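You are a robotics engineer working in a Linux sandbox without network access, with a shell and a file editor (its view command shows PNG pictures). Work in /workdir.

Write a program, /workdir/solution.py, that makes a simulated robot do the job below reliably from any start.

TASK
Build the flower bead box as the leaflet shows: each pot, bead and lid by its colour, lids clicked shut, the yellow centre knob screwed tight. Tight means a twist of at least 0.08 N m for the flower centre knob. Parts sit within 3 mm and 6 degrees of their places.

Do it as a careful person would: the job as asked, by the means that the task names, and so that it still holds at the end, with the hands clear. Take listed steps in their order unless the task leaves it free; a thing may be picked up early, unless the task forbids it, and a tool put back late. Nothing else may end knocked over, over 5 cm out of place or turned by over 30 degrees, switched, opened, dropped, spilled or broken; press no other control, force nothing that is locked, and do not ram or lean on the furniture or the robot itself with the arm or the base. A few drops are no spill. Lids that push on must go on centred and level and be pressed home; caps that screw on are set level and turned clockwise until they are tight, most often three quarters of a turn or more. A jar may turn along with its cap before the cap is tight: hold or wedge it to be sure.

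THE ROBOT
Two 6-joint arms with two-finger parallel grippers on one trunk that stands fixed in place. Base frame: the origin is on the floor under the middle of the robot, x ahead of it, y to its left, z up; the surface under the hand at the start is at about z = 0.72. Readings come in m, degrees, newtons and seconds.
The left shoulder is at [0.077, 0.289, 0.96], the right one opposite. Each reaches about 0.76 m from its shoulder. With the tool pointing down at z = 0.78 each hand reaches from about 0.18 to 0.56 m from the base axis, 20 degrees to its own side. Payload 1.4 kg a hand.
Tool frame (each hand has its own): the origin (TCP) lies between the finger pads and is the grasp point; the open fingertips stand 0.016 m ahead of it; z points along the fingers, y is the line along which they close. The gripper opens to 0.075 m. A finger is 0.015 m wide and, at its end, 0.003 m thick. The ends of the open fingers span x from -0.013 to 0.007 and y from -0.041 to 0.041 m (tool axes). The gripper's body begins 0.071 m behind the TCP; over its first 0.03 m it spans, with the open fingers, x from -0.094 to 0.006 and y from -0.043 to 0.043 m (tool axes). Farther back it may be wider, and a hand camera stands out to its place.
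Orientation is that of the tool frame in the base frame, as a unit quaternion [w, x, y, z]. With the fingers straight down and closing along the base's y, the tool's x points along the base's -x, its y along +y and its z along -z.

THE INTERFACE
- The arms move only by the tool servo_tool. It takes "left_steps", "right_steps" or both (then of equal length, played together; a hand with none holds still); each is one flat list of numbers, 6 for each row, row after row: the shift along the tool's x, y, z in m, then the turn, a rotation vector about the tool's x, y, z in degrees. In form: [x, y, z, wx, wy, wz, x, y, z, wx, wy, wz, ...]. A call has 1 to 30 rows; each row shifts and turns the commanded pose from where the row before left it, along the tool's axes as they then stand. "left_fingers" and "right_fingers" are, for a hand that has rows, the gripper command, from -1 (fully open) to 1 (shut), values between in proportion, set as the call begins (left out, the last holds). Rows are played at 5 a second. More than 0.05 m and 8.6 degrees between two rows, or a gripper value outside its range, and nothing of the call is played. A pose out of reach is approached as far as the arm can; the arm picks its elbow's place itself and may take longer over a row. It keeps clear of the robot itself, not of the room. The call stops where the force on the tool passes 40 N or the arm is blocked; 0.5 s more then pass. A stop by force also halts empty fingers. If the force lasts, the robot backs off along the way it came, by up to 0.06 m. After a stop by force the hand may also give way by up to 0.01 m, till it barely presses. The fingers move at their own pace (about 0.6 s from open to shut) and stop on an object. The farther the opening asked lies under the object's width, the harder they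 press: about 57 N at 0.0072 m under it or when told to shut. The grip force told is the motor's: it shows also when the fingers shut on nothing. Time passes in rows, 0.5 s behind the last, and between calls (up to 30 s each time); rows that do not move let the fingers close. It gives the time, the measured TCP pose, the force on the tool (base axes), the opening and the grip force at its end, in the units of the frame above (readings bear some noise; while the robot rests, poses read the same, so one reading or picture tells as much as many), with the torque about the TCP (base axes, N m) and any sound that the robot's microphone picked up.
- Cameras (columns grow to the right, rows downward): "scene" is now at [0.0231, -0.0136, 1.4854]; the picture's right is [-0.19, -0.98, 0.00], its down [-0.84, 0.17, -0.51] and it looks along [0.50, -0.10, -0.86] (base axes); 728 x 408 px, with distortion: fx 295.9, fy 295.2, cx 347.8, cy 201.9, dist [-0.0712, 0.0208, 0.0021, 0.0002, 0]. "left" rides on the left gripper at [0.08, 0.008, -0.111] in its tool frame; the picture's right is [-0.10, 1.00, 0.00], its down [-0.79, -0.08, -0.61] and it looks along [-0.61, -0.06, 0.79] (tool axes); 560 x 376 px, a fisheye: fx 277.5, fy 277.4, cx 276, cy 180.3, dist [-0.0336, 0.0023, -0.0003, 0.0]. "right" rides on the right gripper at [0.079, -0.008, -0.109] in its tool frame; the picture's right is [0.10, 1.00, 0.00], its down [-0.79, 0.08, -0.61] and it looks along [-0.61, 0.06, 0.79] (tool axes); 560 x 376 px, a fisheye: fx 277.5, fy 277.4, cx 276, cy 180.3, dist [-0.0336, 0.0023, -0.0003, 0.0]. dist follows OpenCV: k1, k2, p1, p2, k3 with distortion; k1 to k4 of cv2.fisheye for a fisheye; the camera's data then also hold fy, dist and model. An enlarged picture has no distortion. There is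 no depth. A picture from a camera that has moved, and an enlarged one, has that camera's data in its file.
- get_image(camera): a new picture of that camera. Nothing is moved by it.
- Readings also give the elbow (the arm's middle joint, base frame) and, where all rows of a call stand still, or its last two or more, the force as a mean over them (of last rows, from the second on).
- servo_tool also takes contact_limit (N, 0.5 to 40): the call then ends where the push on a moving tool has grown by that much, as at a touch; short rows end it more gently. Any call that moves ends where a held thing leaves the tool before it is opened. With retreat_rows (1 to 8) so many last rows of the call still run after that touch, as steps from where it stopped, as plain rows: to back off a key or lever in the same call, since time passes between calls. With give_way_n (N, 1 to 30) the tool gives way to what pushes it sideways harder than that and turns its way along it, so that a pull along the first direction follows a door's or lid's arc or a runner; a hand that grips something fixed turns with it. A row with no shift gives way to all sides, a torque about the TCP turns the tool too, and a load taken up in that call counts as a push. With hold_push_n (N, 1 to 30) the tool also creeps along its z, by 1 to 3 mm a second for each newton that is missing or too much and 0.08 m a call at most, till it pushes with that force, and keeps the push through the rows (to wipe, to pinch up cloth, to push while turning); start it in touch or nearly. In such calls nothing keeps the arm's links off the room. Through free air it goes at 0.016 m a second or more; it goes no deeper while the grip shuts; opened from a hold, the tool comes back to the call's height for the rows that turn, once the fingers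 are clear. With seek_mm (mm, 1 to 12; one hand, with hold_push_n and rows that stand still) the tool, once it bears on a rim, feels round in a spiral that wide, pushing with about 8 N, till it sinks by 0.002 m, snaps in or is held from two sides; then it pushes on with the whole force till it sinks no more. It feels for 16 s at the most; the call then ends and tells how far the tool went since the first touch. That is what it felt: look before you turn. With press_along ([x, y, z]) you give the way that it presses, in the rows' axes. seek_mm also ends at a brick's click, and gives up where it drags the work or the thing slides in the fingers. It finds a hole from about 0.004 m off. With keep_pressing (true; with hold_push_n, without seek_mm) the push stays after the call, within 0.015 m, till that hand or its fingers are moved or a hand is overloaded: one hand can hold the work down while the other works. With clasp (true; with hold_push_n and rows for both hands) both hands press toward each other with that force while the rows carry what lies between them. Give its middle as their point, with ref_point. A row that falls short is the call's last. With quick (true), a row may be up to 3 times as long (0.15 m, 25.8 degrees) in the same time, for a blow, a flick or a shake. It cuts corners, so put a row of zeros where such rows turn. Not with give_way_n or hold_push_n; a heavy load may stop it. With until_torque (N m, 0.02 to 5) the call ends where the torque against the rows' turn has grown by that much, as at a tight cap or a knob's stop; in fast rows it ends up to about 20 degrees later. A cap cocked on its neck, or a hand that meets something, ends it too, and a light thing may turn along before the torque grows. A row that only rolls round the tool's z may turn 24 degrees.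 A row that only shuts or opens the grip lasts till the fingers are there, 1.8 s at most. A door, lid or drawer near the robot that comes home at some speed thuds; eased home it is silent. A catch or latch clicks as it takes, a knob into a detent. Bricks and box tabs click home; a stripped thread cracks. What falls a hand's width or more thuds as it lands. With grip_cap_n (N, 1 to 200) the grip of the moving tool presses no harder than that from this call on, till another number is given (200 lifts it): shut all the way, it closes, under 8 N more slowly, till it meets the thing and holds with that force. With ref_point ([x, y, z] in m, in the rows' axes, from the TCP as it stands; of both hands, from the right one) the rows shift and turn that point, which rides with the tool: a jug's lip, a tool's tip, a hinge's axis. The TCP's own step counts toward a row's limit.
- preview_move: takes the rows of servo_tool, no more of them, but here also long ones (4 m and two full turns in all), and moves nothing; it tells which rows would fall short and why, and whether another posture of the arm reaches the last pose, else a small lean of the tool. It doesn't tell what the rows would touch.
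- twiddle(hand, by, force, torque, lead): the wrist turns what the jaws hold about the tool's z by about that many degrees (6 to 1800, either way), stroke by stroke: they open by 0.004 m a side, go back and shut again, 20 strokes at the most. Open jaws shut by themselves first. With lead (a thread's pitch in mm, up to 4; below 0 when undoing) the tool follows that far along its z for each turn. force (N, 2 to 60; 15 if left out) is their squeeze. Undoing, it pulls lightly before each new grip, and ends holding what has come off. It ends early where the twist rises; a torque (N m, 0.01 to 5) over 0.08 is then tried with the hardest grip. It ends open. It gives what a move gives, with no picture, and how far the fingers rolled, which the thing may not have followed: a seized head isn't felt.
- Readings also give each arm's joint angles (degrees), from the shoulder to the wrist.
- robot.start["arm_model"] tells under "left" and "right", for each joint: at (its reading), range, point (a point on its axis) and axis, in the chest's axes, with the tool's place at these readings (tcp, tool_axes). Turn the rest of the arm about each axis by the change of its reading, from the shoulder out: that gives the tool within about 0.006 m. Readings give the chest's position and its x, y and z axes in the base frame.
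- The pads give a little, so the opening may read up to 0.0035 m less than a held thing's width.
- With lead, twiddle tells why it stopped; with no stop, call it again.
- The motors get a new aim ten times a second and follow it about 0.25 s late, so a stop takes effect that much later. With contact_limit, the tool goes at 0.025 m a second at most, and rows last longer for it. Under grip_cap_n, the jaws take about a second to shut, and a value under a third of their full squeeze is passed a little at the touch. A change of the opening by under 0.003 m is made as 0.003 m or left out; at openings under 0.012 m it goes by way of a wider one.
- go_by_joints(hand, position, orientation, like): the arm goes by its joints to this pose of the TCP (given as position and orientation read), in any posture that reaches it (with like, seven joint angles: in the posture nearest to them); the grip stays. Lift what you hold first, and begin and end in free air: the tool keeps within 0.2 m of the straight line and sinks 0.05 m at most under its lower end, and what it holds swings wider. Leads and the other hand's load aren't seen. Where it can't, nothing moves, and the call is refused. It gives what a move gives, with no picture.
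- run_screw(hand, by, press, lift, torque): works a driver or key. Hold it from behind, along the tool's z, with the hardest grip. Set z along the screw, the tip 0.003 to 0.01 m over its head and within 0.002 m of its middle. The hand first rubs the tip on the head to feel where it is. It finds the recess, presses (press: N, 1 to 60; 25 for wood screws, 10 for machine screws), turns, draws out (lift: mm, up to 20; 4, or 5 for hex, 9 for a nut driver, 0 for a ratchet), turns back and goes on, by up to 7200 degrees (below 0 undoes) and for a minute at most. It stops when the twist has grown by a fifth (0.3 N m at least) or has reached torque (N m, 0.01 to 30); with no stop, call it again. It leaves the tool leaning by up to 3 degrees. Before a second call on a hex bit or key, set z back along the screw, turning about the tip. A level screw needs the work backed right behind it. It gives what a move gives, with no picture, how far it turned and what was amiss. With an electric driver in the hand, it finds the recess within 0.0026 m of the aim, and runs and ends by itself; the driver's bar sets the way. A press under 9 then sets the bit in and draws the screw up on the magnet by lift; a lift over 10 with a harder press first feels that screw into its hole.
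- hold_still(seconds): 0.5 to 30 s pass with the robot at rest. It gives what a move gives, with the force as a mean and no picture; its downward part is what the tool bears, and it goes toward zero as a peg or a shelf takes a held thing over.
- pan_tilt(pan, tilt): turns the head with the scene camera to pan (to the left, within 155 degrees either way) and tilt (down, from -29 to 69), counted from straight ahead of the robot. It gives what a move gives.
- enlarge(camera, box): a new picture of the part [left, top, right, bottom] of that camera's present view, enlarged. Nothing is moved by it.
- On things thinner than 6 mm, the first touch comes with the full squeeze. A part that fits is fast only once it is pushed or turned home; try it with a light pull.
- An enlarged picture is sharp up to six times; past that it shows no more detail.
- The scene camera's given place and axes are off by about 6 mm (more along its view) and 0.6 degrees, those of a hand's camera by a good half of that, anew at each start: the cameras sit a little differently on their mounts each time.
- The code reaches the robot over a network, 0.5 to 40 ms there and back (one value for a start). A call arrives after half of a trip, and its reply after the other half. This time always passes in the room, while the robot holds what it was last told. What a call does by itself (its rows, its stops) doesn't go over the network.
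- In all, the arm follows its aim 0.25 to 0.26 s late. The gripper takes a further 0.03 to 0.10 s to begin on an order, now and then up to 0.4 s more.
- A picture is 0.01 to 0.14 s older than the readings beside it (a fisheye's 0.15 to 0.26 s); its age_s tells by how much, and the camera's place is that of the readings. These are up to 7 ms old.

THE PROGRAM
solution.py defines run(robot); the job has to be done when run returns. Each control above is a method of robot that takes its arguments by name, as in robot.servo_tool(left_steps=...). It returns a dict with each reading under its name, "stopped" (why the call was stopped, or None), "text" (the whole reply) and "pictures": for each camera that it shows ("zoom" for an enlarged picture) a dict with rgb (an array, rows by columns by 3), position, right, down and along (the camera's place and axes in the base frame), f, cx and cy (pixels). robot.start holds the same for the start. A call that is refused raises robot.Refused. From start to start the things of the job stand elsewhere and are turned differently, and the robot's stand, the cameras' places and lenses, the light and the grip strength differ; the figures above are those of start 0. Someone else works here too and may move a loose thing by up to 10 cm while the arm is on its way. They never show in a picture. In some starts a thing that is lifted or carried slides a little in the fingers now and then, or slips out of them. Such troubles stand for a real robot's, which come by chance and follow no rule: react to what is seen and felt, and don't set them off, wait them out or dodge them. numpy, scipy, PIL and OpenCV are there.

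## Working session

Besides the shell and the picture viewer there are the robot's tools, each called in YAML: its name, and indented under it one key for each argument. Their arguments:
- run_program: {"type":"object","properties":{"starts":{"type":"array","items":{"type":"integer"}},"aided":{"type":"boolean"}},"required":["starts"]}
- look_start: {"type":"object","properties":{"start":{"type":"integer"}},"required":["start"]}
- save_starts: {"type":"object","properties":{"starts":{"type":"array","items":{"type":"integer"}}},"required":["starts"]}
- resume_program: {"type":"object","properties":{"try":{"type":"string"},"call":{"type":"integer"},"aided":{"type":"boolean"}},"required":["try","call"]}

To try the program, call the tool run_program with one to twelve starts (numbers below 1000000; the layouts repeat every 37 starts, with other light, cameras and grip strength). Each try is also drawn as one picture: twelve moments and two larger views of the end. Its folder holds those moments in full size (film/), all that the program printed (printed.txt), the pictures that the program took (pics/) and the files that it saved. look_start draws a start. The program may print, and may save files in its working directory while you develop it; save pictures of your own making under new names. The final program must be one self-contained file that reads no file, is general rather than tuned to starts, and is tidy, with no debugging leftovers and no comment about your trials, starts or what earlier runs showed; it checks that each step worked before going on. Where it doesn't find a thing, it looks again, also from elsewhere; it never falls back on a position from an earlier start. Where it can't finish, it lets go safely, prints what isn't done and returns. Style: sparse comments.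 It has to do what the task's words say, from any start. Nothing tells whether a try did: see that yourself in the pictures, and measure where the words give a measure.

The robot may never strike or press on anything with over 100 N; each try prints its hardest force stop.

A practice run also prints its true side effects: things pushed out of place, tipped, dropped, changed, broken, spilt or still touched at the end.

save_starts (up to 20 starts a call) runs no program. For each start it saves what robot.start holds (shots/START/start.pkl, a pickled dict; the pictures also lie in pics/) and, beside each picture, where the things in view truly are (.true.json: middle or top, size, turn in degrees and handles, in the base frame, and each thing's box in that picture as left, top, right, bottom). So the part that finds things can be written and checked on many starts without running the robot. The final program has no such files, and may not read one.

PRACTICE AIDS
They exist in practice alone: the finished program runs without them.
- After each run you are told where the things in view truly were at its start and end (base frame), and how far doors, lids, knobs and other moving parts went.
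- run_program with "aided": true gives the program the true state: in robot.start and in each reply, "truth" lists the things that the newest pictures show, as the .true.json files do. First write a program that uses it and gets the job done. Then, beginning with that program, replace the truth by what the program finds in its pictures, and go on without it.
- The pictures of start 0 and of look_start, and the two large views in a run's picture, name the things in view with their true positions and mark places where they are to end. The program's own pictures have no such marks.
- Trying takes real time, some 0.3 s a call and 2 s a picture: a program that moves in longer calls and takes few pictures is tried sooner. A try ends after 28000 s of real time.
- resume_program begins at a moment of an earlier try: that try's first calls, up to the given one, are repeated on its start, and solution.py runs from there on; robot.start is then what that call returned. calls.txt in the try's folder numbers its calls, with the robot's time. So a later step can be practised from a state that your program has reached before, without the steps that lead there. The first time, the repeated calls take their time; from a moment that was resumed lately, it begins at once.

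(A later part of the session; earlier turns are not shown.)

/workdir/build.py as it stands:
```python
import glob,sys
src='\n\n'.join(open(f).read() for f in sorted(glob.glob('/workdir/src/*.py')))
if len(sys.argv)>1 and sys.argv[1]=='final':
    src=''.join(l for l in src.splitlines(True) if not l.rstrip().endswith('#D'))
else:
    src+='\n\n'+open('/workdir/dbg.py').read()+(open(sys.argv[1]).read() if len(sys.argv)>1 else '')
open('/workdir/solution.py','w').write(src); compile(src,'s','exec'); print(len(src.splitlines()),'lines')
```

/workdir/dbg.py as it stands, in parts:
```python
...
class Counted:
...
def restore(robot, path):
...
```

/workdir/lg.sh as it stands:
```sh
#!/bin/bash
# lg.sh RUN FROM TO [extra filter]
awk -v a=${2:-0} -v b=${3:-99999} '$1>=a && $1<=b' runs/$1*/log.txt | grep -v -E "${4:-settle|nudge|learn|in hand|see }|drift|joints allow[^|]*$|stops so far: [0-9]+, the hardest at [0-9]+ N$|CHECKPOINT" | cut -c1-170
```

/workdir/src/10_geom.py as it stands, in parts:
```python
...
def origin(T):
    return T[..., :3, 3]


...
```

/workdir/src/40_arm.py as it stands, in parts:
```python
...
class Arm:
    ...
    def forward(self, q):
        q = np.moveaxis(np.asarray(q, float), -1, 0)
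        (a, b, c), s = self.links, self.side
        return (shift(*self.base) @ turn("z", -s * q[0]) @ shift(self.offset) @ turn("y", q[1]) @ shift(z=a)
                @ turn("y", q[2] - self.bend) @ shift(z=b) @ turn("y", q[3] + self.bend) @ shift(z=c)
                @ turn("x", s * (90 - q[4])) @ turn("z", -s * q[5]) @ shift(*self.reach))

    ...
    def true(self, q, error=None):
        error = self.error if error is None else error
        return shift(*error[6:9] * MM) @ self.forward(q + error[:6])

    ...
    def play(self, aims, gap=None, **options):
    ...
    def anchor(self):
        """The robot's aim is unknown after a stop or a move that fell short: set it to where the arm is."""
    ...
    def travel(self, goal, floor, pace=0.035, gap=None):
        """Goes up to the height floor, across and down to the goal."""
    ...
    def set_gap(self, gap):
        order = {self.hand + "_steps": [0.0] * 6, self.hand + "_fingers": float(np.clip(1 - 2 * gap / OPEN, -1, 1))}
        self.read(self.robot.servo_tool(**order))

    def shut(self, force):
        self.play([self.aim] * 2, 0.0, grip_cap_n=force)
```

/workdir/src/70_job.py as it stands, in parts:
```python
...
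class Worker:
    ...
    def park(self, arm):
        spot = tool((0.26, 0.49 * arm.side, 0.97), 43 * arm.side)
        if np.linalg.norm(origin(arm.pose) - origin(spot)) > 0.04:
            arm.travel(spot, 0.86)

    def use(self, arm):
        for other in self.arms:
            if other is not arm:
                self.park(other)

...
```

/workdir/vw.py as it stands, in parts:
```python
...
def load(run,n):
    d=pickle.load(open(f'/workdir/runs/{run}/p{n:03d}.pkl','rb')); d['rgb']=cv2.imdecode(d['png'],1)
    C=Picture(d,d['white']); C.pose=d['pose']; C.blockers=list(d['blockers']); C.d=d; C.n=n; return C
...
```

```bash
cd /workdir && ./lg.sh 023_start16 325 412 "learn|in hand" | cut -c1-150 | head -120
```

```text
327   see purple pot p86 q 0.963 [250.6   0.8 721.3] yaw 91.0 tilt 0.3
328     settle [-4.1 -3.7 -1.6 -0.5 -0.3  0.8]
330     nudge [ 0.58  0.4   0.    0.94  0.54 -0.22] [ 0.05  1.31 -0.15  1.25  0.5  -0.13]
330     settle [-1.1  4.7  4.6  1.8 -1.   0.6]
331     nudge [ 0.54 -0.8   0.   -0.15  0.03 -0.08] [ 0.02 -0.05 -0.35 -0.11  0.02 -0.08]
331     settle [-2.6  2.   3.4  1.4 -0.8  0.5]
332     nudge [ 0.51 -0.53  0.    0.33  0.01 -0.01] [ 0.08 -0.01 -0.31  0.87 -0.03  0.  ]
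332     settle [-1.3  3.1  1.8  1.9 -1.   0.5]
333     nudge [ 0.   -1.74  2.17 -2.5  -0.92 -0.43] [-0.08 -1.52  1.13 -2.29 -1.31 -0.53]
333     settle [-2.  -5.1 -1.9 -1.1 -0.9 -0. ]
335     settle [-4.1 -4.6 -4.3 -0.7 -0.  -0. ]
336     nudge [ 0.    0.75  0.    0.72 -0.48  0.03] [-0.19  1.61 -0.25  1.24 -0.6  -0.09]
336     settle [ 1.   3.8  3.9  1.3 -1.8  0.1]
337     nudge [ 0.56 -0.66  0.   -0.29  0.94  0.48] [ 0.45 -0.11 -0.28 -0.3   0.8   0.24]
337     settle [-0.3  0.2  2.5  1.  -0.7 -0.1]
338     nudge [ 0.   -0.39  0.    0.32 -0.1   0.13] [-0.06 -0.06 -0.62  0.73 -0.18  0.16]
338     settle [-0.7 -1.1  0.   1.  -0.9  0.1]
338   see purple pot p87 q 0.947 [250.7   0.4 721.7] yaw 90.7 tilt 0.4
338     settle [-0.6 -1.5 -3.5  1.  -0.9 -0.2]
340     nudge [ 0.   -0.8   2.16 -2.5   0.09  0.15] [-0.14 -0.53  0.61 -2.02 -0.01  0.08]
340     settle [-4.3 -6.9 -3.6 -0.7 -0.   0.1]
341     nudge [ 0.   -0.4   1.9  -0.87 -0.21 -0.04] [-0.24 -0.11  0.86 -0.55 -0.31 -0.21]
341     settle [-3.4 -3.6 -1.3 -0.7 -0.4  0.1]
342     nudge [0.48 0.35 0.   0.79 0.66 0.4 ] [ 0.26  0.93 -0.7   1.26  0.53  0.18]
342     settle [-1.4 -0.1  1.2  0.9 -0.6  0. ]
343     nudge [ 0.   -1.21  1.74 -1.59 -0.39  0.01] [-0.21 -1.26  1.1  -1.83 -0.54  0.03]
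343     settle [-3.5 -4.7 -1.9 -1.1 -0.1  0.2]
344     nudge [ 0.    0.4   0.    0.98 -0.33 -0.23] [-0.32  0.91 -0.51  1.27 -0.27 -0.29]
344     settle [-2.1  0.7  1.4  0.2 -1.2  0.3]
345     nudge [ 0.75 -0.15  0.    0.23  0.92  0.48] [ 0.68 -0.17 -0.17  0.14  0.96  0.41]
345     settle [-1.3 -1.2 -0.5  0.5 -0.2  0. ]
349   see held purple pot p88 q 0.945 [257.4   5.2 743.9] yaw 89.0 tilt 0.8
358   see held purple pot p89 q 0.952 [450.6 -52.4 773.7] yaw -71.0 tilt 0.7
358   see foot p89 q 0.854 [421.5   3.6 723.7] yaw -142.5 tilt 0.5
361     settle [ -8.6  -0.4 -10.7  -0.1   1.2   0.2]
362     nudge [ 0.    0.58  1.77 -1.28 -1.09 -0.24] [-0.04  0.9   1.19 -1.21 -0.92  0.04]
362     settle [-2.5 -0.3  0.1 -0.5 -0.1  0.3]
363     nudge [ 0.    0.01  0.    0.44 -0.27 -0.34] [-0.01 -0.01 -1.12  1.11 -0.1  -0.31]
363     settle [-4.2 -1.5 -4.4 -0.6 -0.1  0. ]
364     nudge [0.32 0.51 0.   0.53 0.55 0.27] [ 0.25  0.47 -0.44  0.86  0.81  0.27]
364     settle [-2.   0.6 -1.9  0.6 -0.5  0.1]
365     nudge [ 0.   -0.79  2.08 -1.98 -0.44 -0.06] [-0.08 -0.02  0.71 -1.42 -0.4  -0.15]
365     settle [-3.4 -1.   0.4 -0.1 -0.  -0. ]
366     nudge [ 0.   -0.03  0.    0.78 -0.21 -0.01] [-0.03  0.02 -0.91  1.12 -0.33  0.05]
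366     settle [-3.7 -2.2 -3.4 -0.3 -0.4  0.1]
367     nudge [ 0.   -0.76  2.3  -1.73  0.06 -0.07] [-0.   -0.    1.27 -1.49  0.06 -0.07]
367     settle [-2.5 -1.3  1.7 -0.4 -0.2  0. ]
368     nudge [ 0.   -0.23  0.    0.78 -0.01 -0.02] [-0.07 -0.01 -1.07  0.74 -0.03 -0.03]
368     settle [-6.  -2.6 -2.6 -0.6  0.1  0.1]
370     nudge [ 0.   -0.74  2.1  -0.99 -0.15 -0.06] [-0.06 -0.17  1.42 -1.41 -0.11 -0.01]
370     settle [-4.1 -1.5  1.6 -0.7  0.2  0.1]
370   see held purple pot p90 q 0.952 [445.6 -50.5 742.2] yaw -70.7 tilt 0.3
370   see foot p90 q 0.837 [422.6   3.5 724.3] yaw -142.6 tilt 0.4
370   miss [-3.3541 -1.6025  2.2917] [-0.6  0.3  0.2]
370     settle [-3.4 -1.6  2.3 -0.6  0.3  0.2]
371     nudge [ 0.   -0.31  0.    1.02 -0.04 -0.2 ] [ 0.06 -0.03 -0.85  0.98 -0.01  0.01]
371     settle [-4.1 -2.6 -1.2 -0.6  0.2  0.1]
372     nudge [ 0.    0.14  0.    0.9   0.1  -0.16] [-0.05  0.15 -0.65  1.28  0.01 -0.18]
372     settle [-2.2 -1.1 -2.6 -0.2 -0.5  0. ]
373     nudge [ 0.   -0.59  1.79 -1.53 -0.02 -0.02] [-0.04 -0.39  2.24 -1.86  0.01 -0.02]
373     settle [ 1.7  1.4  3.3 -0.2 -0.5  0. ]
374     nudge [ 0.   -0.42  0.   -0.13 -0.12 -0.03] [-0.06 -0.26 -0.32 -0.4  -0.09 -0.02]
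374     settle [-2.8 -0.8 -0.1 -0.7  0.4  0.1]
376     nudge [ 0.    0.02  0.    0.58 -0.18 -0.09] [-0.11  0.06 -0.62  0.87 -0.13 -0.1 ]
376     settle [-2.9 -0.4 -2.1 -0.7  0.   0.1]
377     nudge [0.39 0.21 0.   0.4  0.61 0.29] [ 0.5   0.02 -1.09  0.9   0.78  0.38]
377     settle [-4.8 -2.9 -5.6 -0.1  0.6 -0. ]
378     nudge [0.   0.72 0.   0.63 0.07 0.02] [-0.05  0.85 -0.59  1.03  0.22  0.  ]
378     settle [-1.8  0.1 -1.3  0.7 -0.5  0. ]
379     nudge [ 0.   -0.94  2.17 -1.99 -0.27 -0.02] [-0.05 -0.71  2.2  -2.01 -0.41  0.04]
379     settle [ 0.8  0.4  1.7  0.1 -0.2  0.1]
379   see held purple pot p91 q 0.947 [441.5 -52.4 742.7] yaw -70.6 tilt 0.7
379   see foot p91 q 0.825 [422.9   3.5 724.3] yaw -142.5 tilt 0.3
379   miss [1.1127 0.3359 1.8215] [ 0.2 -0.2  0. ]
379     settle [ 1.1  0.3  1.8  0.2 -0.2  0. ]
380     nudge [ 0.   -0.25  0.   -0.05  0.07 -0.03] [-0.01 -0.01 -0.91  0.11 -0.01  0.01]
380     settle [-3.8 -2.3 -1.9 -0.2  0.5  0. ]
382     nudge [ 0.    0.22  0.    0.76  0.07 -0.05] [ 0.01  0.28 -1.3   1.39  0.19 -0.01]
382     settle [-4.9 -2.3 -4.7  0.2  0.2  0. ]
383     nudge [ 0.   -0.57  2.29 -1.61 -0.1  -0.03] [-0.01 -0.16  1.75 -1.28 -0.16  0.11]
383     settle [-0.4 -0.3  0.9  0.2 -0.1  0.2]
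383   see held purple pot p92 q 0.952 [443.3 -52.1 743.4] yaw -70.7 tilt 0.6
383   see foot p92 q 0.831 [425.4   4.7 726. ] yaw -142.6 tilt 0.1
383   miss [1.5977 1.1732 2.7825] [ 0.5 -0.3  0.1]
383     settle [ 1.6  1.2  2.8  0.5 -0.3  0.1]
384     nudge [ 0.   -0.36  0.   -0.14 -0.08 -0.08] [-0.06  0.01 -1.06  0.15 -0.03 -0.13]
384     settle [-4.1 -1.5 -1.4  0.   0.5  0. ]
385     nudge [ 0.    0.19  0.    0.76 -0.19 -0.02] [-0.02  0.48 -1.06  1.15 -0.09 -0.02]
385     settle [-3.9 -1.5 -2.   0.2 -0.1  0. ]
386     nudge [ 0.   -0.84  2.15 -1.47 -0.14 -0.02] [-0.01 -0.1   2.06 -1.64 -0.03 -0.  ]
386     settle [ 1.1  1.1  5.4  0.3 -0.4  0. ]
388     nudge [ 0.   -0.69  0.    0.24 -0.13 -0.02] [-0.15 -0.46 -0.52  0.37 -0.2   0.02]
388     settle [-2.3 -0.1 -0.4 -0.1  0.1  0.2]
389     nudge [ 0.    0.07  0.    0.36 -0.28 -0.2 ] [-0.05  0.29 -1.08  0.81 -0.24 -0.49]
389     settle [-3.8 -1.4 -2.6 -0.3 -0.1 -0.2]
390     nudge [0.22 0.3  0.   0.66 0.34 0.45] [ 0.22  0.05 -0.37  0.76  0.28  0.6 ]
390     settle [-2.5 -1.6 -3.4  0.1 -0.3  0.1]
391     nudge [ 0.   -0.63  2.06 -1.77  0.05 -0.14] [-0.03 -0.17  1.88 -1.85  0.2  -0.01]
391     settle [-0.2  0.7  2.9  0.2 -0.1  0.2]
392     nudge [ 0.   -0.36  0.    0.23 -0.22 -0.16] [ 0.03 -0.01 -0.7   0.41 -0.13  0.01]
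392     settle [-2.3 -1.2 -0.  -0.   0.1  0.1]
392   see held purple pot p93 q 0.958 [446.7 -49.4 746.3] yaw -70.7 tilt 0.2
392   see foot p93 q 0.833 [423.    4.  724.6] yaw -142.6 tilt 0.3
392   miss [-3.9947 -2.1466 -1.5358] [-0.1  0.1  0.2]
392     settle [-4.  -2.1 -1.5 -0.1  0.1  0.2]
393     nudge [ 0.    0.19  0.    0.79  0.   -0.18] [ 0.02  0.23 -1.12  1.37  0.01 -0.21]
393     settle [-3.9 -2.2 -4.2  0.1 -0.4 -0.1]
394     nudge [ 0.   -0.82  2.5  -2.01  0.03  0.05] [-0.03 -0.15  2.21 -1.87  0.04  0.42]
394     settle [ 0.3  0.5  3.5  0.3 -0.5  0.4]
396     nudge [ 0.   -0.45  0.    0.19 -0.06 -0.4 ] [ 0.01  0.02 -1.28  0.81 -0.1  -0.33]
396     settle [-3.3 -2.  -1.6 -0.  -0.2  0. ]
397     nudge [ 0.   -0.78  1.88 -1.22  0.07 -0.04] [-0.   -0.2   1.15 -1.08  0.12 -0.01]
397     settle [-1.9 -0.8  1.5 -0.   0.   0. ]
398     nudge [ 0.   -0.2   0.    0.59 -0.05 -0.04] [-0.04  0.03 -1.62  1.3  -0.03 -0.1 ]
398     settle [-5.9 -2.8 -4.7 -0.2  0.3 -0. ]
399     nudge [ 0.   -0.62  2.37 -1.45 -0.11  0.02] [ 0.01 -0.03  2.25 -1.71 -0.17  0.04]
399     settle [ 0.4 -0.1  3.8 -0.1 -0.3  0. ]
400     nudge [ 0.   -0.52  0.    0.36  0.08 -0.01] [-0.06 -0.04 -0.46  0.64  0.08 -0.03]
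400     settle [-0.2  0.4  1.7  0.1 -0.4  0. ]
401     nudge [ 0.   -0.22  0.    0.17 -0.14 -0.04] [-0.03  0.02 -0.72  0.44 -0.02 -0.07]
```

```bash
cd /workdir && cat tau.py; grep -E "route|out of reach|TROUBLE|STEP" runs/023_start16/log.txt | cut -c1-150 | head -30; python3 tau.py 023_start16 362 385 | head -24
```

```text
import pickle,numpy as np,sys,glob
np.set_printoptions(precision=2,suppress=True,linewidth=200)
f=open(glob.glob('/workdir/runs/%s*/tau.pkl'%sys.argv[1])[0],'rb')
while True:
    try: t=pickle.load(f)
    except EOFError: break
    if float(sys.argv[2])<t[1]<float(sys.argv[3]): print(t[0],round(t[1],1),'aim-q',t[2],'F',t[4][:3].round(0),'q',t[5].round(1))
0 STEP finding the parts real 0 cpu 1
84 STEP the foot real 183 cpu 21
84 route teal lid 0.19 right grip 292.5 0.0 [ 0.295 -0.435  0.72 ] 0.0 True
119 route pink foot 0.001 left grip 195.0 0.0 [0.4225 0.     0.726 ] -144.0 True
137 TROUBLE stopped in row 11 (left hand): the held thing left the tool; the commanded pose is now the measured one
137 STEP the foot real 268 cpu 23
146 STEP the foot real 291 cpu 25
146 route pink foot 0.0 left grip 195.0 0.0 [0.4225 0.     0.726 ] -144.0 True
237 STEP the red pot real 469 cpu 38
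237 route red pot 1.921 left grip 0.0 0.0 [ 0.3772 -0.0333  0.737 ] -142.156 True
279 STEP the purple pot real 551 cpu 40
279 route purple pot 6.044 left grip 180.0 0.0 [0.25 0.   0.72] 90.0 False
315 route purple pot 2.037 right grip 0.0 0.0 [ 0.4445 -0.0548  0.7393] -71.352 True
410 TROUBLE the purple pot does not line up
410 STEP the purple pot real 748 cpu 43
443 STEP the purple pot real 792 cpu 45
443 route purple pot 1.965 right grip 0.0 0.0 [ 0.4437 -0.0526  0.737 ] -70.199 True
596 TROUBLE the purple pot does not line up
596 STEP the purple pot real 1034 cpu 51
630 STEP the purple pot real 1084 cpu 53
630 route purple pot 3.712 right grip 0.0 0.0 [ 0.4433 -0.0529  0.737 ] -70.366 True
727 TROUBLE the purple pot does not line up
727 STEP the purple pot real 1225 cpu 57
760 STEP the purple pot real 1270 cpu 59
760 route purple pot 3.613 right grip 0.0 0.0 [ 0.4431 -0.053   0.737 ] -70.436 True
852 TROUBLE the purple pot does not line up
852 STEP the purple pot real 1414 cpu 62
884 STEP the purple pot real 1459 cpu 64
884 route purple pot 5.091 right grip 10.5 12.0 [ 0.4429 -0.053   0.737 ] -70.5 True
967 TROUBLE the purple pot does not line up
right 363.0 aim-q [ 0.01  0.01  1.12 -0.67 -0.17 -0.04] F [-9. -4.  1.] q [28.1 51.3 77.7 49.3 87.  94.8]
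right 364.1 aim-q [ 0.07  0.04  0.44 -0.33 -0.26 -0.  ] F [-8. -3.  1.] q [28.3 51.7 77.3 50.2 87.8 95.1]
right 365.2 aim-q [ 0.08 -0.76  1.37 -0.57 -0.03  0.08] F [-8. -2.  1.] q [28.2 51.7 78.  48.8 87.4 95. ]
right 366.3 aim-q [ 0.03 -0.02  0.91 -0.35  0.11 -0.05] F [-6. -4.  2.] q [28.2 51.7 77.1 49.9 87.1 95. ]
right 367.4 aim-q [ 0.   -0.76  1.03 -0.23 -0.01 -0.  ] F [-8. -3.  1.] q [28.2 51.7 78.3 48.4 87.1 94.9]
right 368.5 aim-q [ 0.07 -0.22  1.07  0.04  0.03  0.03] F [-6. -3.  2.] q [28.1 51.7 77.3 49.1 87.1 94.9]
right 369.7 aim-q [ 0.06 -0.57  0.68  0.42 -0.04 -0.05] F [-6. -3.  1.] q [28.1 51.6 78.7 47.7 87.  94.9]
right 371.1 aim-q [-0.06 -0.28  0.85  0.04 -0.04 -0.22] F [-2. -1. -0.] q [28.1 51.5 77.8 48.7 87.  94.9]
right 372.2 aim-q [ 0.05 -0.01  0.65 -0.38  0.09  0.02] F [-8. -3.  1.] q [28.1 51.7 77.2 50.  87.  94.7]
right 373.3 aim-q [ 0.04 -0.2  -0.44  0.34 -0.01  0.02] F [-6. -2. -0.] q [28.1 51.3 79.4 48.1 87.  94.7]
right 374.4 aim-q [ 0.06 -0.16  0.32  0.27 -0.04  0.02] F [-2.  0. -0.] q [28.  51.  79.1 47.7 86.9 94.7]
right 375.5 aim-q [ 0.11 -0.06  0.62 -0.28 -0.06  0.01] F [-8. -4.  1.] q [27.9 51.1 78.5 48.6 86.8 94.6]
right 376.6 aim-q [-0.1   0.18  1.09 -0.5  -0.17 -0.08] F [-9. -4.  1.] q [28.4 51.1 77.4 49.5 87.6 95. ]
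right 377.7 aim-q [ 0.05 -0.13  0.59 -0.4  -0.15 -0.  ] F [-8. -4.  1.] q [28.3 52.  76.8 50.5 87.8 95. ]
right 378.9 aim-q [ 0.05 -0.23 -0.03  0.02  0.14 -0.04] F [-8. -4. -1.] q [28.3 51.3 79.  48.5 87.4 95. ]
right 380.4 aim-q [ 0.01 -0.24  0.91 -0.16  0.08 -0.01] F [-5. -2.  0.] q [28.3 51.3 78.1 48.6 87.4 95. ]
right 381.8 aim-q [-0.01 -0.06  1.3  -0.63 -0.12 -0.04] F [-7. -3.  1.] q [28.3 51.5 76.8 50.  87.6 95. ]
right 382.9 aim-q [ 0.01 -0.42  0.54 -0.33  0.06 -0.11] F [-5. -2. -0.] q [28.3 51.4 78.5 48.7 87.4 95.1]
right 384.2 aim-q [ 0.06 -0.37  1.06 -0.29 -0.05  0.05] F [-6. -3.  0.] q [28.2 51.4 77.5 48.9 87.4 95. ]
```

```bash
cd /workdir && cat > tau2.py <<'EOF'
import pickle,numpy as np,sys,glob
np.set_printoptions(precision=2,suppress=True,linewidth=200)
K=np.array([80,80,80,20,9,9])
def taus(run):
    f=open(run+'/tau.pkl','rb'); out=[]
    while True:
        try: out.append(pickle.load(f))
        except EOFError: return out
for run in sys.argv[1:]:
    T=taus('/workdir/runs/'+run)
    for hand in ('left','right'):
        X=[t for t in T if t[0]==hand]
        for i in range(0,len(X),60):
            Y=X[i:i+60]
            if len(Y)<20: continue
            e=np.array([y[2] for y in Y]); tq=-np.degrees(np.array([y[3] for y in Y])/K)
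            print(run[4:],hand[0],int(Y[0][1]),'aim-q',np.median(e,0),'tau/k',np.median(tq,0),'q',np.median([y[5] for y in Y],0).round())
EOF
python3 tau2.py 023_start16 023_start4 023_start2| cut -c1-170
```

```text
start16 l 3 aim-q [ 0.04  0.09 -0.02 -0.   -0.02 -0.02] tau/k [-0.03  0.03  0.01  0.13 -0.02 -0.03] q [32. 50. 78. 51. 88.  1.]
start16 r 5 aim-q [ 0.07 -0.22  0.26 -0.27  0.01  0.02] tau/k [-0.11 -0.34 -0.64 -1.88  0.28 -0.04] q [28. 45. 95. 48. 88. 31.]
start16 r 371 aim-q [ 0.05 -0.22  0.53 -0.16  0.01  0.01] tau/k [-0.36 -0.79 -1.73 -4.45  0.56  1.57] q [28. 51. 79. 48. 87. 95.]
start16 r 471 aim-q [ 0.02 -0.34  0.7  -0.12  0.01  0.01] tau/k [-0.41 -0.83 -1.83 -4.96  0.55  2.07] q [28. 51. 78. 49. 88. 95.]
start16 r 544 aim-q [ 0.02 -0.18  0.76 -0.14 -0.   -0.01] tau/k [-0.37 -0.87 -1.77 -4.97  0.69  1.76] q [29. 51. 79. 48. 88. 95.]
start16 r 639 aim-q [ 0.06 -0.26  0.87 -0.12  0.    0.  ] tau/k [-0.35 -0.76 -1.78 -5.21  0.68  1.83] q [28. 51. 77. 50. 88. 94.]
start16 r 720 aim-q [ 0.04 -0.12  0.59  0.01  0.01 -0.01] tau/k [-0.28 -0.79 -1.87 -5.26  0.74  1.58] q [28. 51. 80. 47. 87. 94.]
start16 r 824 aim-q [ 0.03 -0.17  0.58 -0.11  0.04  0.03] tau/k [-0.27 -0.71 -1.6  -4.27  0.54  1.21] q [33. 51. 80. 47. 87. 91.]
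start16 r 925 aim-q [ 0.02 -0.26  0.9  -0.15 -0.01 -0.  ] tau/k [-0.13 -0.99 -1.98 -5.88  0.16  1.68] q [33. 53. 73. 52. 99. 91.]
start16 r 1019 aim-q [-0.   -0.24  0.65 -0.03  0.01 -0.01] tau/k [-0.04 -0.95 -1.91 -5.5  -0.19  2.07] q [ 32.  52.  73.  53. 100.  89.]
start16 r 1097 aim-q [ 0.01 -0.28  0.74 -0.08 -0.    0.01] tau/k [-0.03 -0.98 -1.95 -5.77 -0.14  2.14] q [ 33.  53.  73.  53. 101.  90.]
start16 r 1183 aim-q [ 0.02 -0.23  0.8  -0.14  0.01  0.01] tau/k [-0.04 -1.   -1.85 -5.5   0.26 -1.75] q [ 39.  57.  66.  54.  88. -63.]
start16 r 1276 aim-q [-0.01 -0.33  1.09 -0.17  0.   -0.01] tau/k [ 0.21 -1.08 -1.98 -5.66  0.03 -2.13] q [ 39.  58.  65.  55.  89. -63.]
start16 r 1347 aim-q [ 0.02 -0.22  1.01 -0.07 -0.01  0.01] tau/k [-0.04 -0.93 -1.94 -5.68  0.3  -0.45] q [ 40.  56.  67.  53.  88. -61.]
start16 r 1442 aim-q [ 0.02 -0.37  1.   -0.13  0.01  0.01] tau/k [ 0.08 -0.9  -1.9  -5.4   0.06 -1.94] q [ 39.  58.  65.  54.  88. -62.]
start4 l 3 aim-q [-0.02  0.05 -0.06  0.01  0.01  0.01] tau/k [ 0.01  0.05  0.12  0.4  -0.05 -0.07] q [43. 45. 91. 41. 90. 13.]
start4 l 297 aim-q [ 0.    0.03 -0.1   0.07  0.01  0.01] tau/k [ 0.01  0.29  0.48  1.07  0.27 -0.17] q [44. 46. 95. 52. 89. 34.]
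start4 l 399 aim-q [-0.    0.02 -0.11  0.11  0.   -0.  ] tau/k [-0.02  0.36  0.58  1.1   0.21 -0.03] q [ 53.  54.  78.  52.  89. -15.]
start4 l 499 aim-q [ 0.01  0.01 -0.01  0.04  0.01  0.01] tau/k [-0.07  0.23  0.28  0.51  0.3  -0.2 ] q [41. 44. 91. 44. 89. -5.]
start4 r 6 aim-q [-0.04  0.04 -0.02  0.    0.05 -0.01] tau/k [ 0.09 -0.01  0.01 -0.13 -0.03 -0.17] q [ 34.  47.  92.  51.  91. -71.]
start4 r 591 aim-q [-0.01  0.01 -0.02  0.11 -0.01 -0.  ] tau/k [ 0.16  0.03 -0.    0.04 -0.67  0.02] q [ 47.  44.  86.  48.  90. -22.]
start4 r 701 aim-q [-0.01 -0.01 -0.08 -0.01 -0.01 -0.01] tau/k [ 0.12  0.38  0.73  1.85 -0.26 -0.42] q [39. 51. 78. 53. 89. 62.]
start4 r 795 aim-q [-0.03  0.14 -0.03 -0.04  0.01 -0.01] tau/k [ 0.18  0.44  0.76  1.72 -0.6   0.27] q [ 49.  50.  79.  50.  89. -18.]
start4 r 897 aim-q [-0.04  0.07 -0.03  0.05 -0.02  0.01] tau/k [ 0.3   0.35  0.6   1.03 -0.93  0.61] q [ 60.  37. 102.  33.  87. -17.]
start4 r 985 aim-q [-0.06  0.03 -0.08 -0.02  0.03 -0.  ] tau/k [ 0.38  0.37  0.87  1.73 -0.71 -0.38] q [ 40.  36. 109.  42.  77.  71.]
start4 r 1072 aim-q [-0.05  0.01 -0.02 -0.01  0.03 -0.04] tau/k [ 0.16  0.28  0.7   1.36 -0.83  0.33] q [ 51.  38.  99.  47.  91. -70.]
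start4 r 1175 aim-q [-0.06  0.02  0.08 -0.33  0.06 -0.03] tau/k [ 0.17  0.23  0.62  1.21 -0.53  0.39] q [ 57.  38. 100.  45.  90. -88.]
start4 r 1341 aim-q [-0.15  0.81  0.1  -0.34  0.06  0.48] tau/k [ 0.22  0.57  0.87  1.07 -0.85  0.6 ] q [ 57.  39.  98.  46.  91. -72.]
start4 r 1460 aim-q [-0.43  3.64  1.48 -1.06 -2.06  2.38] tau/k [-0.09  3.46  2.09  0.26 -2.72  2.62] q [ 55.  46.  86.  50.  90. -35.]
start2 l 3 aim-q [-0.05 -0.06  0.01 -0.08  0.02  0.02] tau/k [ 0.05 -0.11 -0.23 -0.58 -0.14 -0.02] q [ 35.  49.  81.  51. 101. -15.]
start2 l 220 aim-q [-0.02  0.02  0.01 -0.07 -0.04  0.01] tau/k [ 0.07 -0.19 -0.45 -1.16 -0.33  0.43] q [ 23.  42.  99.  39. 101.  43.]
start2 l 317 aim-q [-0.   -0.02  0.04 -0.06 -0.    0.01] tau/k [ 0.04 -0.22 -0.62 -1.61 -0.31  0.38] q [50. 41. 98. 41. 89. 12.]
start2 l 423 aim-q [ 0.01  0.03  0.34 -0.16  0.01 -0.  ] tau/k [-0.03 -0.56 -1.38 -3.75  0.21 -0.62] q [ 52.  51.  80.  41.  85. -21.]
start2 l 514 aim-q [-0.02 -0.02  0.42 -0.23  0.    0.02] tau/k [-0.01 -0.62 -1.43 -3.96 -0.15  0.84] q [39. 50. 87. 48. 90. 20.]
start2 l 607 aim-q [-0.01  0.01  0.39 -0.25  0.01 -0.  ] tau/k [-0.06 -0.46 -1.41 -3.58 -0.15  1.35] q [ 45.  31. 114.  36.  90.  83.]
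start2 l 696 aim-q [ 0.   -0.04  0.6  -0.34 -0.    0.  ] tau/k [-0.11 -0.46 -1.42 -3.52  0.01  1.55] q [ 46.  31. 114.  38.  92.  84.]
start2 l 774 aim-q [-0.01 -0.06  0.67 -0.35  0.01 -0.02] tau/k [-0.06 -0.44 -1.39 -3.65 -0.25  1.19] q [ 46.  30. 112.  38.  91.  83.]
start2 l 881 aim-q [-0.02 -0.1   0.79 -0.33 -0.01 -0.01] tau/k [-0.11 -0.45 -1.5  -3.88 -0.07  1.7 ] q [ 46.  29. 113.  40.  90.  83.]
start2 l 970 aim-q [ 0.   -0.13  0.98 -0.59  0.    0.02] tau/k [-0.01 -0.56 -1.53 -4.13 -0.07  0.36] q [ 50.  39. 100.  44.  89.  12.]
start2 l 1055 aim-q [ 0.01 -0.08  0.93 -0.54 -0.01 -0.01] tau/k [-0.02 -0.5  -1.38 -3.69 -0.13  0.55] q [ 51.  35. 106.  38.  90.  13.]
start2 l 1145 aim-q [-0.01 -0.04  0.87 -0.54  0.    0.01] tau/k [ 0.06 -0.52 -1.45 -3.94 -0.09 -0.31] q [ 54.  39. 100.  43.  90. -14.]
start2 l 1225 aim-q [ 0.01 -0.01  0.8  -0.65 -0.    0.  ] tau/k [ 0.07 -0.52 -1.45 -3.9  -0.12 -0.41] q [ 54.  38. 102.  42.  89. -14.]
```

```bash
cd /workdir && python3 tau.py 023_start2 0 330 | grep left | awk 'NR%3==0' | cut -c1-140 | head -70
```

```text
left 16.5 aim-q [ 0.15  0.44 -0.47 -0.28 -0.01 -0.43] F [-5.  3. -0.] q [27.3 48.2 66.1 56.  90.2  1.4]
left 29.0 aim-q [-0.32  0.4  -0.38  0.17 -0.1  -0.63] F [-6.  3. -1.] q [ 26.6  58.   47.4  70.9  86.6 -44.4]
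left 73.8 aim-q [-0.08  0.33 -0.03 -0.26  0.27 -0.55] F [-3.  2.  0.] q [  35.1   60.6   54.1   64.8  102.4 -101. ]
left 79.1 aim-q [-0.04  0.22  0.09  0.25  0.08 -0.2 ] F [-3.  1. -0.] q [  35.2   64.5   57.4   57.1  102.8 -102. ]
left 82.7 aim-q [ 0.01 -0.25  0.09 -0.03 -0.04 -0.05] F [-1.  1. -1.] q [  35.2   65.4   57.4   57.   102.9 -102.2]
left 86.1 aim-q [-0.   -0.14 -0.11 -0.18  0.11 -0.03] F [ 3. -4. -1.] q [  35.2   65.3   57.5   57.3  102.8 -102.1]
left 94.7 aim-q [-0.09 -0.87  0.03  0.34  1.68  0.37] F [-2.  2. -2.] q [ 61.   46.   91.2  49.5 100.6 -75.8]
left 99.2 aim-q [-0.13 -0.12 -0.06  0.31  0.52 -0.18] F [-0.  1. -1.] q [ 61.   48.5  92.   45.6 101.8 -75.3]
left 102.7 aim-q [-0.05 -0.09 -0.    0.2   0.88  0.05] F [ 0.  2. -3.] q [ 61.1  48.5  92.   45.6 101.8 -75.3]
left 106.1 aim-q [-0.16  0.57 -0.   -0.38  0.52 -0.02] F [-1.  1.  3.] q [ 61.4  48.9  92.   45.3 102.6 -75. ]
left 116.6 aim-q [-0.72  0.46  0.15  0.14 -0.29  1.19] F [5. 5. 2.] q [-41.9  10.7  94.6  75.8  89.2  -2.5]
left 155.3 aim-q [ 0.15 -0.06  0.17 -0.32  0.11 -0.46] F [-1.  3. -1.] q [50.8 44.2 74.9 67.9 88.8 -1.1]
left 169.2 aim-q [-0.29  0.65  0.15 -0.03 -0.18  0.18] F [-0. -0.  0.] q [-42.3  10.5  94.6  76.   89.1  -1.5]
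left 184.9 aim-q [-0.28  0.57  0.03 -0.12 -0.68  0.36] F [-2. -1. -0.] q [-42.3  11.3  93.8  76.3  89.5  -2.1]
left 195.0 aim-q [-0.09  0.11  0.22 -0.17 -0.19  0.19] F [ 4. -0.  1.] q [  0.1  59.4  66.6  32.3  83.3 -15.3]
left 198.4 aim-q [-0.04 -0.58 -0.1  -0.24 -0.14  0.08] F [ 2.  1. -1.] q [  0.1  61.   66.5  32.2  83.4 -15.1]
left 201.8 aim-q [-0.   -0.14  0.04 -0.13 -0.03  0.04] F [-3.  0.  0.] q [  0.1  60.5  66.4  32.1  83.4 -15.1]
left 211.3 aim-q [-0.08 -0.08  0.08 -0.65  0.18  0.62] F [-0.  1. -0.] q [ 47.1  38.7  98.4  29.2 105.7  42.2]
left 215.6 aim-q [-0.01  0.43 -0.01  0.02  0.33  0.06] F [-1.  1.  1.] q [ 46.9  40.7  99.2  25.2 106.4  42.7]
left 219.2 aim-q [0.   0.   0.02 0.14 0.22 0.35] F [ 1. -0.  0.] q [ 46.6  41.5  99.2  24.8 105.7  42.3]
left 222.6 aim-q [-0.03 -0.01  0.01 -0.06 -0.01  0.01] F [-0.  0. -1.] q [ 46.8  41.8  99.2  24.8 106.2  42.7]
left 226.0 aim-q [-0.01  0.2  -0.03 -0.1   0.07 -0.07] F [-1.  1.  0.] q [ 46.9  41.9  99.2  24.6 106.3  42.8]
left 229.4 aim-q [-0.05  0.42 -0.01 -0.36  0.01 -0.03] F [-1.  1.  2.] q [ 47.   42.   99.2  24.6 106.5  42.8]
left 240.0 aim-q [-0.06  0.55  0.32 -0.33 -0.39 -0.29] F [-2.  0.  1.] q [-11.7  58.5  60.8  50.   89.5  -0.6]
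left 244.4 aim-q [-0.03 -0.46  0.17 -0.14 -0.07 -0.23] F [-7. -1. -1.] q [-11.7  61.9  62.1  46.5  89.4  -0.6]
left 247.8 aim-q [-0.01  0.16 -0.09 -0.12 -0.04  0.01] F [ 3.  1. -0.] q [-11.7  61.7  62.3  46.2  89.4  -0.8]
left 257.5 aim-q [-0.15  0.03  0.4  -0.54 -0.06  0.38] F [-1.  1.  1.] q [ 41.2  33.1 105.7  42.4 100.8  84.1]
left 262.2 aim-q [-0.04  0.46  0.01  0.01  0.   -0.15] F [-3.  3. -0.] q [ 41.3  35.8 106.6  39.  101.3  85. ]
left 265.6 aim-q [-0.14  0.21  0.01 -0.08 -0.55 -0.21] F [-0.  2.  1.] q [ 41.2  36.1 106.6  39.1 101.5  84.8]
left 268.9 aim-q [-0.03  0.    0.01 -0.12 -0.13 -0.29] F [-1.  1.  0.] q [ 41.3  36.3 106.6  39.2 101.4  85.1]
left 272.8 aim-q [-0.01 -0.04  0.04 -0.21 -0.05  0.02] F [-1.  1. -1.] q [ 41.2  36.7 106.5  38.9 101.   84.3]
left 276.2 aim-q [-0.02  0.07  0.01  0.   -0.09 -0.01] F [ 0.  1. -0.] q [ 41.3  37.3 106.5  38.2 101.1  84.3]
left 284.9 aim-q [-0.21  0.65 -0.27 -0.06 -0.49 -0.83] F [-8.  2. -0.] q [ 8.2 57.5 57.3 56.1 95.  26.5]
left 289.7 aim-q [-0.15  0.39  0.42 -0.44 -0.37 -0.03] F [-2.  1.  1.] q [ 8.2 61.1 61.1 48.7 94.9 25.5]
left 293.2 aim-q [-0.04  0.19 -0.02 -0.15 -0.13 -0.02] F [-1.  0.  1.] q [ 8.4 62.3 61.  48.3 95.1 25.7]
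left 296.6 aim-q [ 0.   -0.16  0.02 -0.28 -0.   -0.06] F [-2.  1. -0.] q [ 8.4 62.6 61.  48.4 95.1 25.8]
left 301.8 aim-q [ 0.   -1.12  0.14  0.1  -0.03 -0.06] F [-2.  0. -2.] q [ 8.4 61.7 59.5 51.4 95.1 25.7]
left 309.3 aim-q [-0.02 -0.9  -0.01  0.26 -0.01  0.14] F [ 1.  0. -2.] q [ 23.3  34.1 117.8  30.3 100.7  81. ]
left 312.6 aim-q [-0.03 -0.02  0.01 -0.05  0.04 -0.1 ] F [-1.  1. -0.] q [ 23.3  33.2 117.8  30.7 100.7  81.2]
left 316.0 aim-q [-0.01  0.13  0.07 -0.03 -0.1   0.07] F [-3.  2.  0.] q [ 23.3  34.2 117.7  29.7 100.9  81. ]
left 319.0 aim-q [-0.04  0.04 -0.04  0.02 -0.04 -0.02] F [-1.  1.  1.] q [ 23.3  34.2 117.7  29.7 100.9  81.1]
left 329.8 aim-q [-0.13 -0.01  0.49 -0.13 -0.34 -0.66] F [-0.  1.  0.] q [ 31.7  26.3 116.7  38.5  89.2 -89.8]
```

```bash
cd /workdir && grep CHECKPOINT runs/023_start16/log.txt runs/023_start2/log.txt | head -12; cat > drv6.py <<'EOF'

T0 = time.time()
def band(arm, q0, tag):
    out = []
    for s in (1, -1):
        arm.play([q0 - s * 3] * 3)
        arm.play(list(np.linspace(q0 - s * 3, q0 + s * 1, 20)) + [q0 + s * 1] * 3)
        out.append(arm.aim - arm.q)
    print(tag, 'centre', ((out[0] + out[1]) / 2).round(2), 'half', ((out[0] - out[1]) / 2).round(2), 'model miss', ((origin(arm.forward(arm.q)) - origin(arm.reading)) * 1e3).round(2))
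def run(robot):
    robot = Counted(robot)
    job = restore(robot, '/workdir/runs/023_start16/ck_theredpot.pkl')
    job.use(None)
    for arm in job.arms[::-1]:
        q0 = np.array([20, 38, 75, 62, 88, 60.])
        arm.travel(arm.true(q0), 0.86)
        band(arm, q0, arm.hand + ' first')
        arm.anchor()
        band(arm, q0, 'anchored')
        if arm.hand == 'left': break
        rng = np.random.default_rng(0)
        for k in range(60):
            d = rng.uniform(-2, 2, 6); arm.play([q0 + d, q0 + d, q0])
        band(arm, q0, 'pulses')
        for k in range(6):
            arm.shut(20); arm.set_gap(0.05)
        band(arm, q0, 'grips')
        for k in range(4):
            job.park(arm); arm.travel(arm.true(q0), 0.86)
        band(arm, q0, 'travels')
        job.park(arm)
EOF
python3 build.py drv6.py
```

```text
runs/023_start16/log.txt:84 CHECKPOINT findingtheparts call 54
runs/023_start16/log.txt:237 CHECKPOINT thefoot call 153
runs/023_start16/log.txt:279 CHECKPOINT theredpot call 183
runs/023_start2/log.txt:64 CHECKPOINT findingtheparts call 46
runs/023_start2/log.txt:169 CHECKPOINT thefoot call 111
runs/023_start2/log.txt:233 CHECKPOINT theredpot call 159
runs/023_start2/log.txt:281 CHECKPOINT thepurplepot call 196
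runs/023_start2/log.txt:367 CHECKPOINT thebluepot call 260
runs/023_start2/log.txt:419 CHECKPOINT thetealpot call 299
runs/023_start2/log.txt:501 CHECKPOINT theorangepot call 366
runs/023_start2/log.txt:555 CHECKPOINT theredbead call 408
runs/023_start2/log.txt:615 CHECKPOINT thepurplebead call 455
1777 lines
```

resume_program:
  try: "023_start16"
  call: 183
  aided: true

```text
start 16: the program ran to its end; ended at 521 s after 115 calls; force stops 0; side effects: none; picture: runs/024_start16/film.png
truly, at the start (base frame, m): flower box foot middle [0.357, 0.077, 0.751], turned 84.0 degrees; round bead middle [0.363, 0.261, 0.734], turned -102.0 degrees; petal pot middle [0.4, 0.353, 0.738], turned -120.0 degrees; petal pot middle [0.49, 0.385, 0.738], turned 75.0 degrees; round bead middle [0.295, -0.153, 0.728], turned 82.0 degrees; round bead middle [0.302, -0.07, 0.728], turned 70.0 degrees; petal pot middle [0.489, 0.312, 0.738], turned -105.0 degrees; petal pot middle [0.489, 0.223, 0.738], turned -70.0 degrees; round bead middle [0.36, 0.202, 0.734], turned -75.0 degrees; petal pot middle [0.4, 0.48, 0.738], turned 59.0 degrees; round bead middle [0.313, 0.283, 0.728], turned 15.0 degrees; petal lid middle [0.399, -0.157, 0.738], turned -75.0 degrees; petal lid middle [0.485, -0.262, 0.738], turned -125.0 degrees; petal lid middle [0.489, -0.084, 0.738], turned -100.0 degrees; petal lid middle [0.49, -0.173, 0.738], turned -65.0 degrees; petal lid middle [0.399, -0.238, 0.738], turned -110.0 degrees
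truly, at the end (base frame, m): flower box foot middle [0.42, 0.011, 0.751], turned 127.0 degrees; round bead middle [0.363, 0.261, 0.734], turned -102.0 degrees; petal pot middle [0.4, 0.353, 0.738], turned -120.0 degrees; petal pot middle [0.49, 0.385, 0.738], turned 75.0 degrees; round bead middle [0.295, -0.153, 0.728], turned 82.0 degrees; round bead middle [0.302, -0.07, 0.728], turned 70.0 degrees; petal pot middle [0.382, -0.018, 0.749], turned 127.0 degrees; petal pot middle [0.489, 0.223, 0.738], turned -70.0 degrees; round bead middle [0.36, 0.202, 0.734], turned -75.0 degrees; petal pot middle [0.4, 0.48, 0.738], turned 59.0 degrees; round bead middle [0.313, 0.283, 0.728], turned 15.0 degrees; petal lid middle [0.399, -0.157, 0.738], turned -75.0 degrees; petal lid middle [0.485, -0.262, 0.738], turned -125.0 degrees; petal lid middle [0.297, -0.425, 0.732], turned -90.0 degrees; petal lid middle [0.49, -0.173, 0.738], turned -65.0 degrees; petal lid middle [0.399, -0.238, 0.738], turned -110.0 degrees
right first centre [ 0.11 -1.12  1.24 -0.54  0.06 -0.4 ] half [0.39 1.75 0.82 0.85 0.56 0.61] model miss [-0.01  0.01 -0.01]
anchored centre [-0.11 -0.19 -0.27  0.06 -0.21 -0.1 ] half [0.43 1.78 0.67 1.05 0.59 0.58] model miss [-0.04 -0.03 -0.03]
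pulses centre [-0.12 -0.36 -0.1   0.17 -0.05 -0.22] half [0.39 1.77 0.72 0.92 0.56 0.66] model miss [ 0.07  0.03 -0.04]
grips centre [-0.15 -0.66  0.3  -0.09 -0.15 -0.06] half [0.45 1.86 0.83 0.85 0.64 0.64] model miss [-0.    0.   -0.01]
travels centre [-0.13 -0.79  0.62 -0.35 -0.11 -0.1 ] half [0.45 1.61 0.92 0.76 0.58 0.7 ] model miss [ 0.    0.01 -0.  ]
left first centre [ 0.05 -0.16 -0.2  -0.21 -0.06  0.19] half [0.51 1.62 0.89 0.82 0.74 0.72] model miss [-0.01 -0.   -0.03]
anchored centre [-0.16 -0.2  -0.13 -0.09 -0.12 -0.13] half [0.34 1.68 0.94 0.61 0.71 0.65] model miss [-0.02  0.   -0.02]
```

```bash
cd /workdir && grep -B1 -A1 go_by runs/024_start16/calls.txt | cut -c1-120; for s in 5:740:790 6:1060:1135 11:1250:1312; do IFS=: read a b c <<< "$s"; echo "=== $a"; ./lg.sh 023_start$a $b $c "learn|in hand|see |settle" | cut -c1-130 | tail -22; done
```

```text
89 141.3 s servo_tool
90 142.0 s go_by_joints
91 146.5 s servo_tool
--
190 304.0 s servo_tool
191 304.7 s go_by_joints
192 306.0 s servo_tool
--
293 507.5 s servo_tool
294 508.3 s go_by_joints
295 509.6 s servo_tool
=== 5
766     nudge [0.   0.07 0.   0.06 0.03 0.  ] [-0.    0.05 -0.05  0.08 -0.02  0.  ]
766   miss [-2.5618 -1.7546  1.1935] [-1.  -0.2  0.3]
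767     nudge [ 0.37 -0.21  0.    0.82  0.9  -0.27] [ 0.45 -0.42 -0.    1.12  1.04 -0.26]
768     nudge [ 0.    0.21  0.   -0.3   0.07  0.  ] [ 0.01  0.12  0.03 -0.21 -0.05  0.04]
770     nudge [ 0.    0.07  0.   -0.12  0.15 -0.03] [ 0.11 -0.02  0.   -0.27  0.1   0.02]
771     nudge [ 0.    0.09  0.    0.14  0.35 -0.04] [ 0.08  0.39 -0.05  0.06  0.54  0.01]
772     nudge [ 0.   -0.27  0.    0.13  0.04 -0.04] [-0.05 -0.19  0.02  0.21  0.16 -0.02]
773     nudge [ 0.   -0.1   0.   -0.1  -0.26 -0.03] [-0.11 -0.18  0.01  0.01 -0.27  0.01]
774     nudge [ 0.    0.08  0.   -0.11 -0.29 -0.04] [-0.02  0.15 -0.03 -0.03 -0.22 -0.09]
775     nudge [ 0.   -0.07  0.   -0.05 -0.12  0.05] [-0.05 -0.06  0.05 -0.05 -0.29  0.11]
775   miss [ 2.8732 -0.1177 -1.3393] [ 0.7  0.9 -1. ]
777     nudge [-0.58  0.2   0.   -0.6  -0.81  0.77] [-0.64  0.06 -0.03 -1.   -0.69  0.77]
778     nudge [ 0.    0.15  0.    0.43 -0.31 -0.  ] [ 0.03  0.11 -0.01  0.18 -0.22  0.04]
779     nudge [ 0.    0.05  0.    0.25 -0.   -0.04] [0. 0. 0. 0. 0. 0.]
780     nudge [ 0.    0.05  0.    0.25 -0.   -0.04] [ 0.1  -0.02  0.01 -0.02  0.14 -0.13]
782     nudge [0.   0.06 0.   0.26 0.12 0.1 ] [ 0.06 -0.    0.03 -0.03  0.08  0.3 ]
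783     nudge [ 0.    0.05  0.    0.26  0.2  -0.2 ] [-0.04 -0.    0.   -0.   -0.02 -0.07]
784     nudge [ 0.    0.04  0.    0.26  0.1  -0.13] [-0.03  0.03 -0.04  0.04  0.01 -0.01]
785     nudge [ 0.    0.03  0.    0.26 -0.   -0.12] [-0.01 -0.01 -0.   -0.   -0.   -0.12]
785   miss [-0.499   1.0137  0.2896] [-1.1  0.3 -1.7]
785 TROUBLE the red lid does not line up
785 STEP the red lid real 1540 cpu 65
=== 6
1112     nudge [ 0.   -0.08  0.    0.59  0.14 -0.51] [-0.05 -0.81  0.04  0.63  0.18 -0.62]
1113     nudge [ 0.    0.72  0.   -0.08 -0.13  0.09] [-0.02  0.66 -0.03  0.01 -0.02  0.1 ]
1114     nudge [ 0.    0.08  0.   -0.07 -0.16 -0.02] [ 0.   -0.02 -0.01 -0.14 -0.25 -0.01]
1115     nudge [ 0.    0.1   0.    0.08  0.1  -0.  ] [ 0.01  0.27 -0.04  0.15  0.05  0.03]
1116     nudge [ 0.   -0.15  0.   -0.03  0.08 -0.03] [ 0.02 -0.61 -0.02 -0.01  0.3   0.03]
1118     nudge [ 0.    0.46  0.    0.02 -0.19 -0.05] [ 0.01  0.59 -0.02 -0.01 -0.08 -0.03]
1118   miss [-0.5605 -2.8323  2.7958] [ 1.1 -0.3 -0.4]
1119     nudge [ 0.   -1.58  2.21 -1.75  0.44  0.31] [-0.05 -2.17  2.88 -1.72  0.52  0.5 ]
1120     nudge [ 0.    0.29  0.   -0.87 -0.2  -0.2 ] [-0.    0.29 -0.38 -0.81 -0.1  -0.1 ]
1122     nudge [ 0.    0.17  0.    0.42 -0.1  -0.1 ] [ 0.01  0.02 -0.01  0.01 -0.1  -0.02]
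1123     nudge [ 0.    0.16  0.    0.43  0.03 -0.07] [-0.06  0.03  0.02  0.24 -0.09 -0.3 ]
1124     nudge [ 0.    0.13  0.    0.17 -0.    0.22] [ 0.01  0.01 -0.    0.09  0.06  0.35]
1125     nudge [ 0.    0.13  0.    0.08 -0.05 -0.13] [ 0.    0.28 -0.1   0.09 -0.14 -0.1 ]
1125   miss [2.003  1.2453 0.5627] [-0.7 -0.1 -4.1]
1127     nudge [ 0.28 -0.02  0.   -0.42  1.32  2.5 ] [ 0.28 -0.05  0.05 -0.87  1.2   2.26]
1128     nudge [0.18 0.   0.   0.14 0.95 1.79] [-0.01  0.02 -0.02  0.27  0.65  1.62]
1129     nudge [ 0.   -0.01  0.   -0.1  -0.09  0.12] [-0.03 -0.01  0.01 -0.32 -0.1   0.03]
1130     nudge [ 0.21 -0.01  0.    0.21  0.38  0.13] [ 0.02 -0.01 -0.03  0.2   0.2   0.18]
1131     nudge [ 0.    0.02  0.    0.05 -0.23 -0.09] [ 0.    0.04 -0.05  0.1  -0.3  -0.14]
1131   miss [ 0.8195  1.6681 -2.0047] [-0.9  1.1  0.5]
1131 TROUBLE the teal lid does not line up
1131 STEP the teal lid real 2101 cpu 97
=== 11
1290     nudge [ 0.    0.79 -2.06  1.52  0.08  0.08] [ 0.01  0.88 -1.72  1.6   0.14  0.12]
1290   miss [1.0573 1.0148 1.3547] [ 0.2 -0.1 -0.1]
1291     nudge [ 0.   -0.17  0.   -0.21 -0.    0.06] [-0.02 -0.17  0.37 -0.23 -0.03 -0.02]
1292     nudge [ 0.   -0.21  0.   -0.34 -0.02  0.05] [ 0.03 -0.25  0.5  -0.48  0.02  0.01]
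1294     nudge [ 0.   -0.21  0.   -0.34  0.03  0.06] [-0.03 -0.19  0.35 -0.34  0.01 -0.02]
1295     nudge [ 0.   -0.22  0.   -0.34 -0.06  0.05] [ 0.04 -0.1   0.2  -0.2   0.    0.06]
1296     nudge [ 0.   -0.2   0.   -0.33  0.04  0.02] [-0.05 -0.24  0.43 -0.3  -0.05 -0.03]
1297     nudge [ 0.    0.95 -2.18  1.68 -0.04  0.02] [ 0.04  0.67 -1.69  1.34 -0.05 -0.02]
1298     nudge [ 0.    0.02  0.   -0.15  0.1   0.07] [ 0.02 -0.02  0.5  -0.23  0.09  0.02]
1299     nudge [ 0.   -0.21  0.   -0.4   0.05  0.07] [ 0.04 -0.21  0.4  -0.29  0.03  0.34]
1299   miss [3.4547 3.003  2.4669] [ 0.3 -0.2  0.3]
1301     nudge [ 0.   -0.3   0.   -0.74  0.08 -0.31] [-0.   -0.37  0.7  -0.89  0.15 -0.38]
1302     nudge [ 0.    0.8  -2.09  1.49 -0.08  0.08] [ 0.04  0.79 -1.5   1.22 -0.19  0.05]
1303     nudge [ 0.   -0.29  0.   -0.32  0.21  0.06] [ 0.02 -0.21  0.37 -0.26  0.18  0.09]
1304     nudge [ 0.   -0.27  0.   -0.42  0.08 -0.01] [ 0.   -0.41  0.79 -0.69  0.01 -0.  ]
1306     nudge [ 0.   -0.28  0.   -0.5   0.08 -0.01] [ 0.01 -0.28  0.53 -0.46  0.02  0.  ]
1307     nudge [ 0.    0.91 -2.26  1.65  0.08  0.01] [-0.    1.1  -2.17  1.89  0.21  0.  ]
1308     nudge [ 0.   -0.23  0.   -0.34 -0.14  0.01] [ 0.   -0.3   0.66 -0.4  -0.19 -0.05]
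1309     nudge [ 0.   -0.28  0.   -0.58  0.05  0.05] [-0.   -0.21  0.41 -0.49  0.09  0.05]
1309   miss [2.2043 2.2047 2.493 ] [ 0.5  0.2 -0. ]
1309 TROUBLE the yellow knob does not line up
1309 STEP the knob real 2602 cpu 103
```

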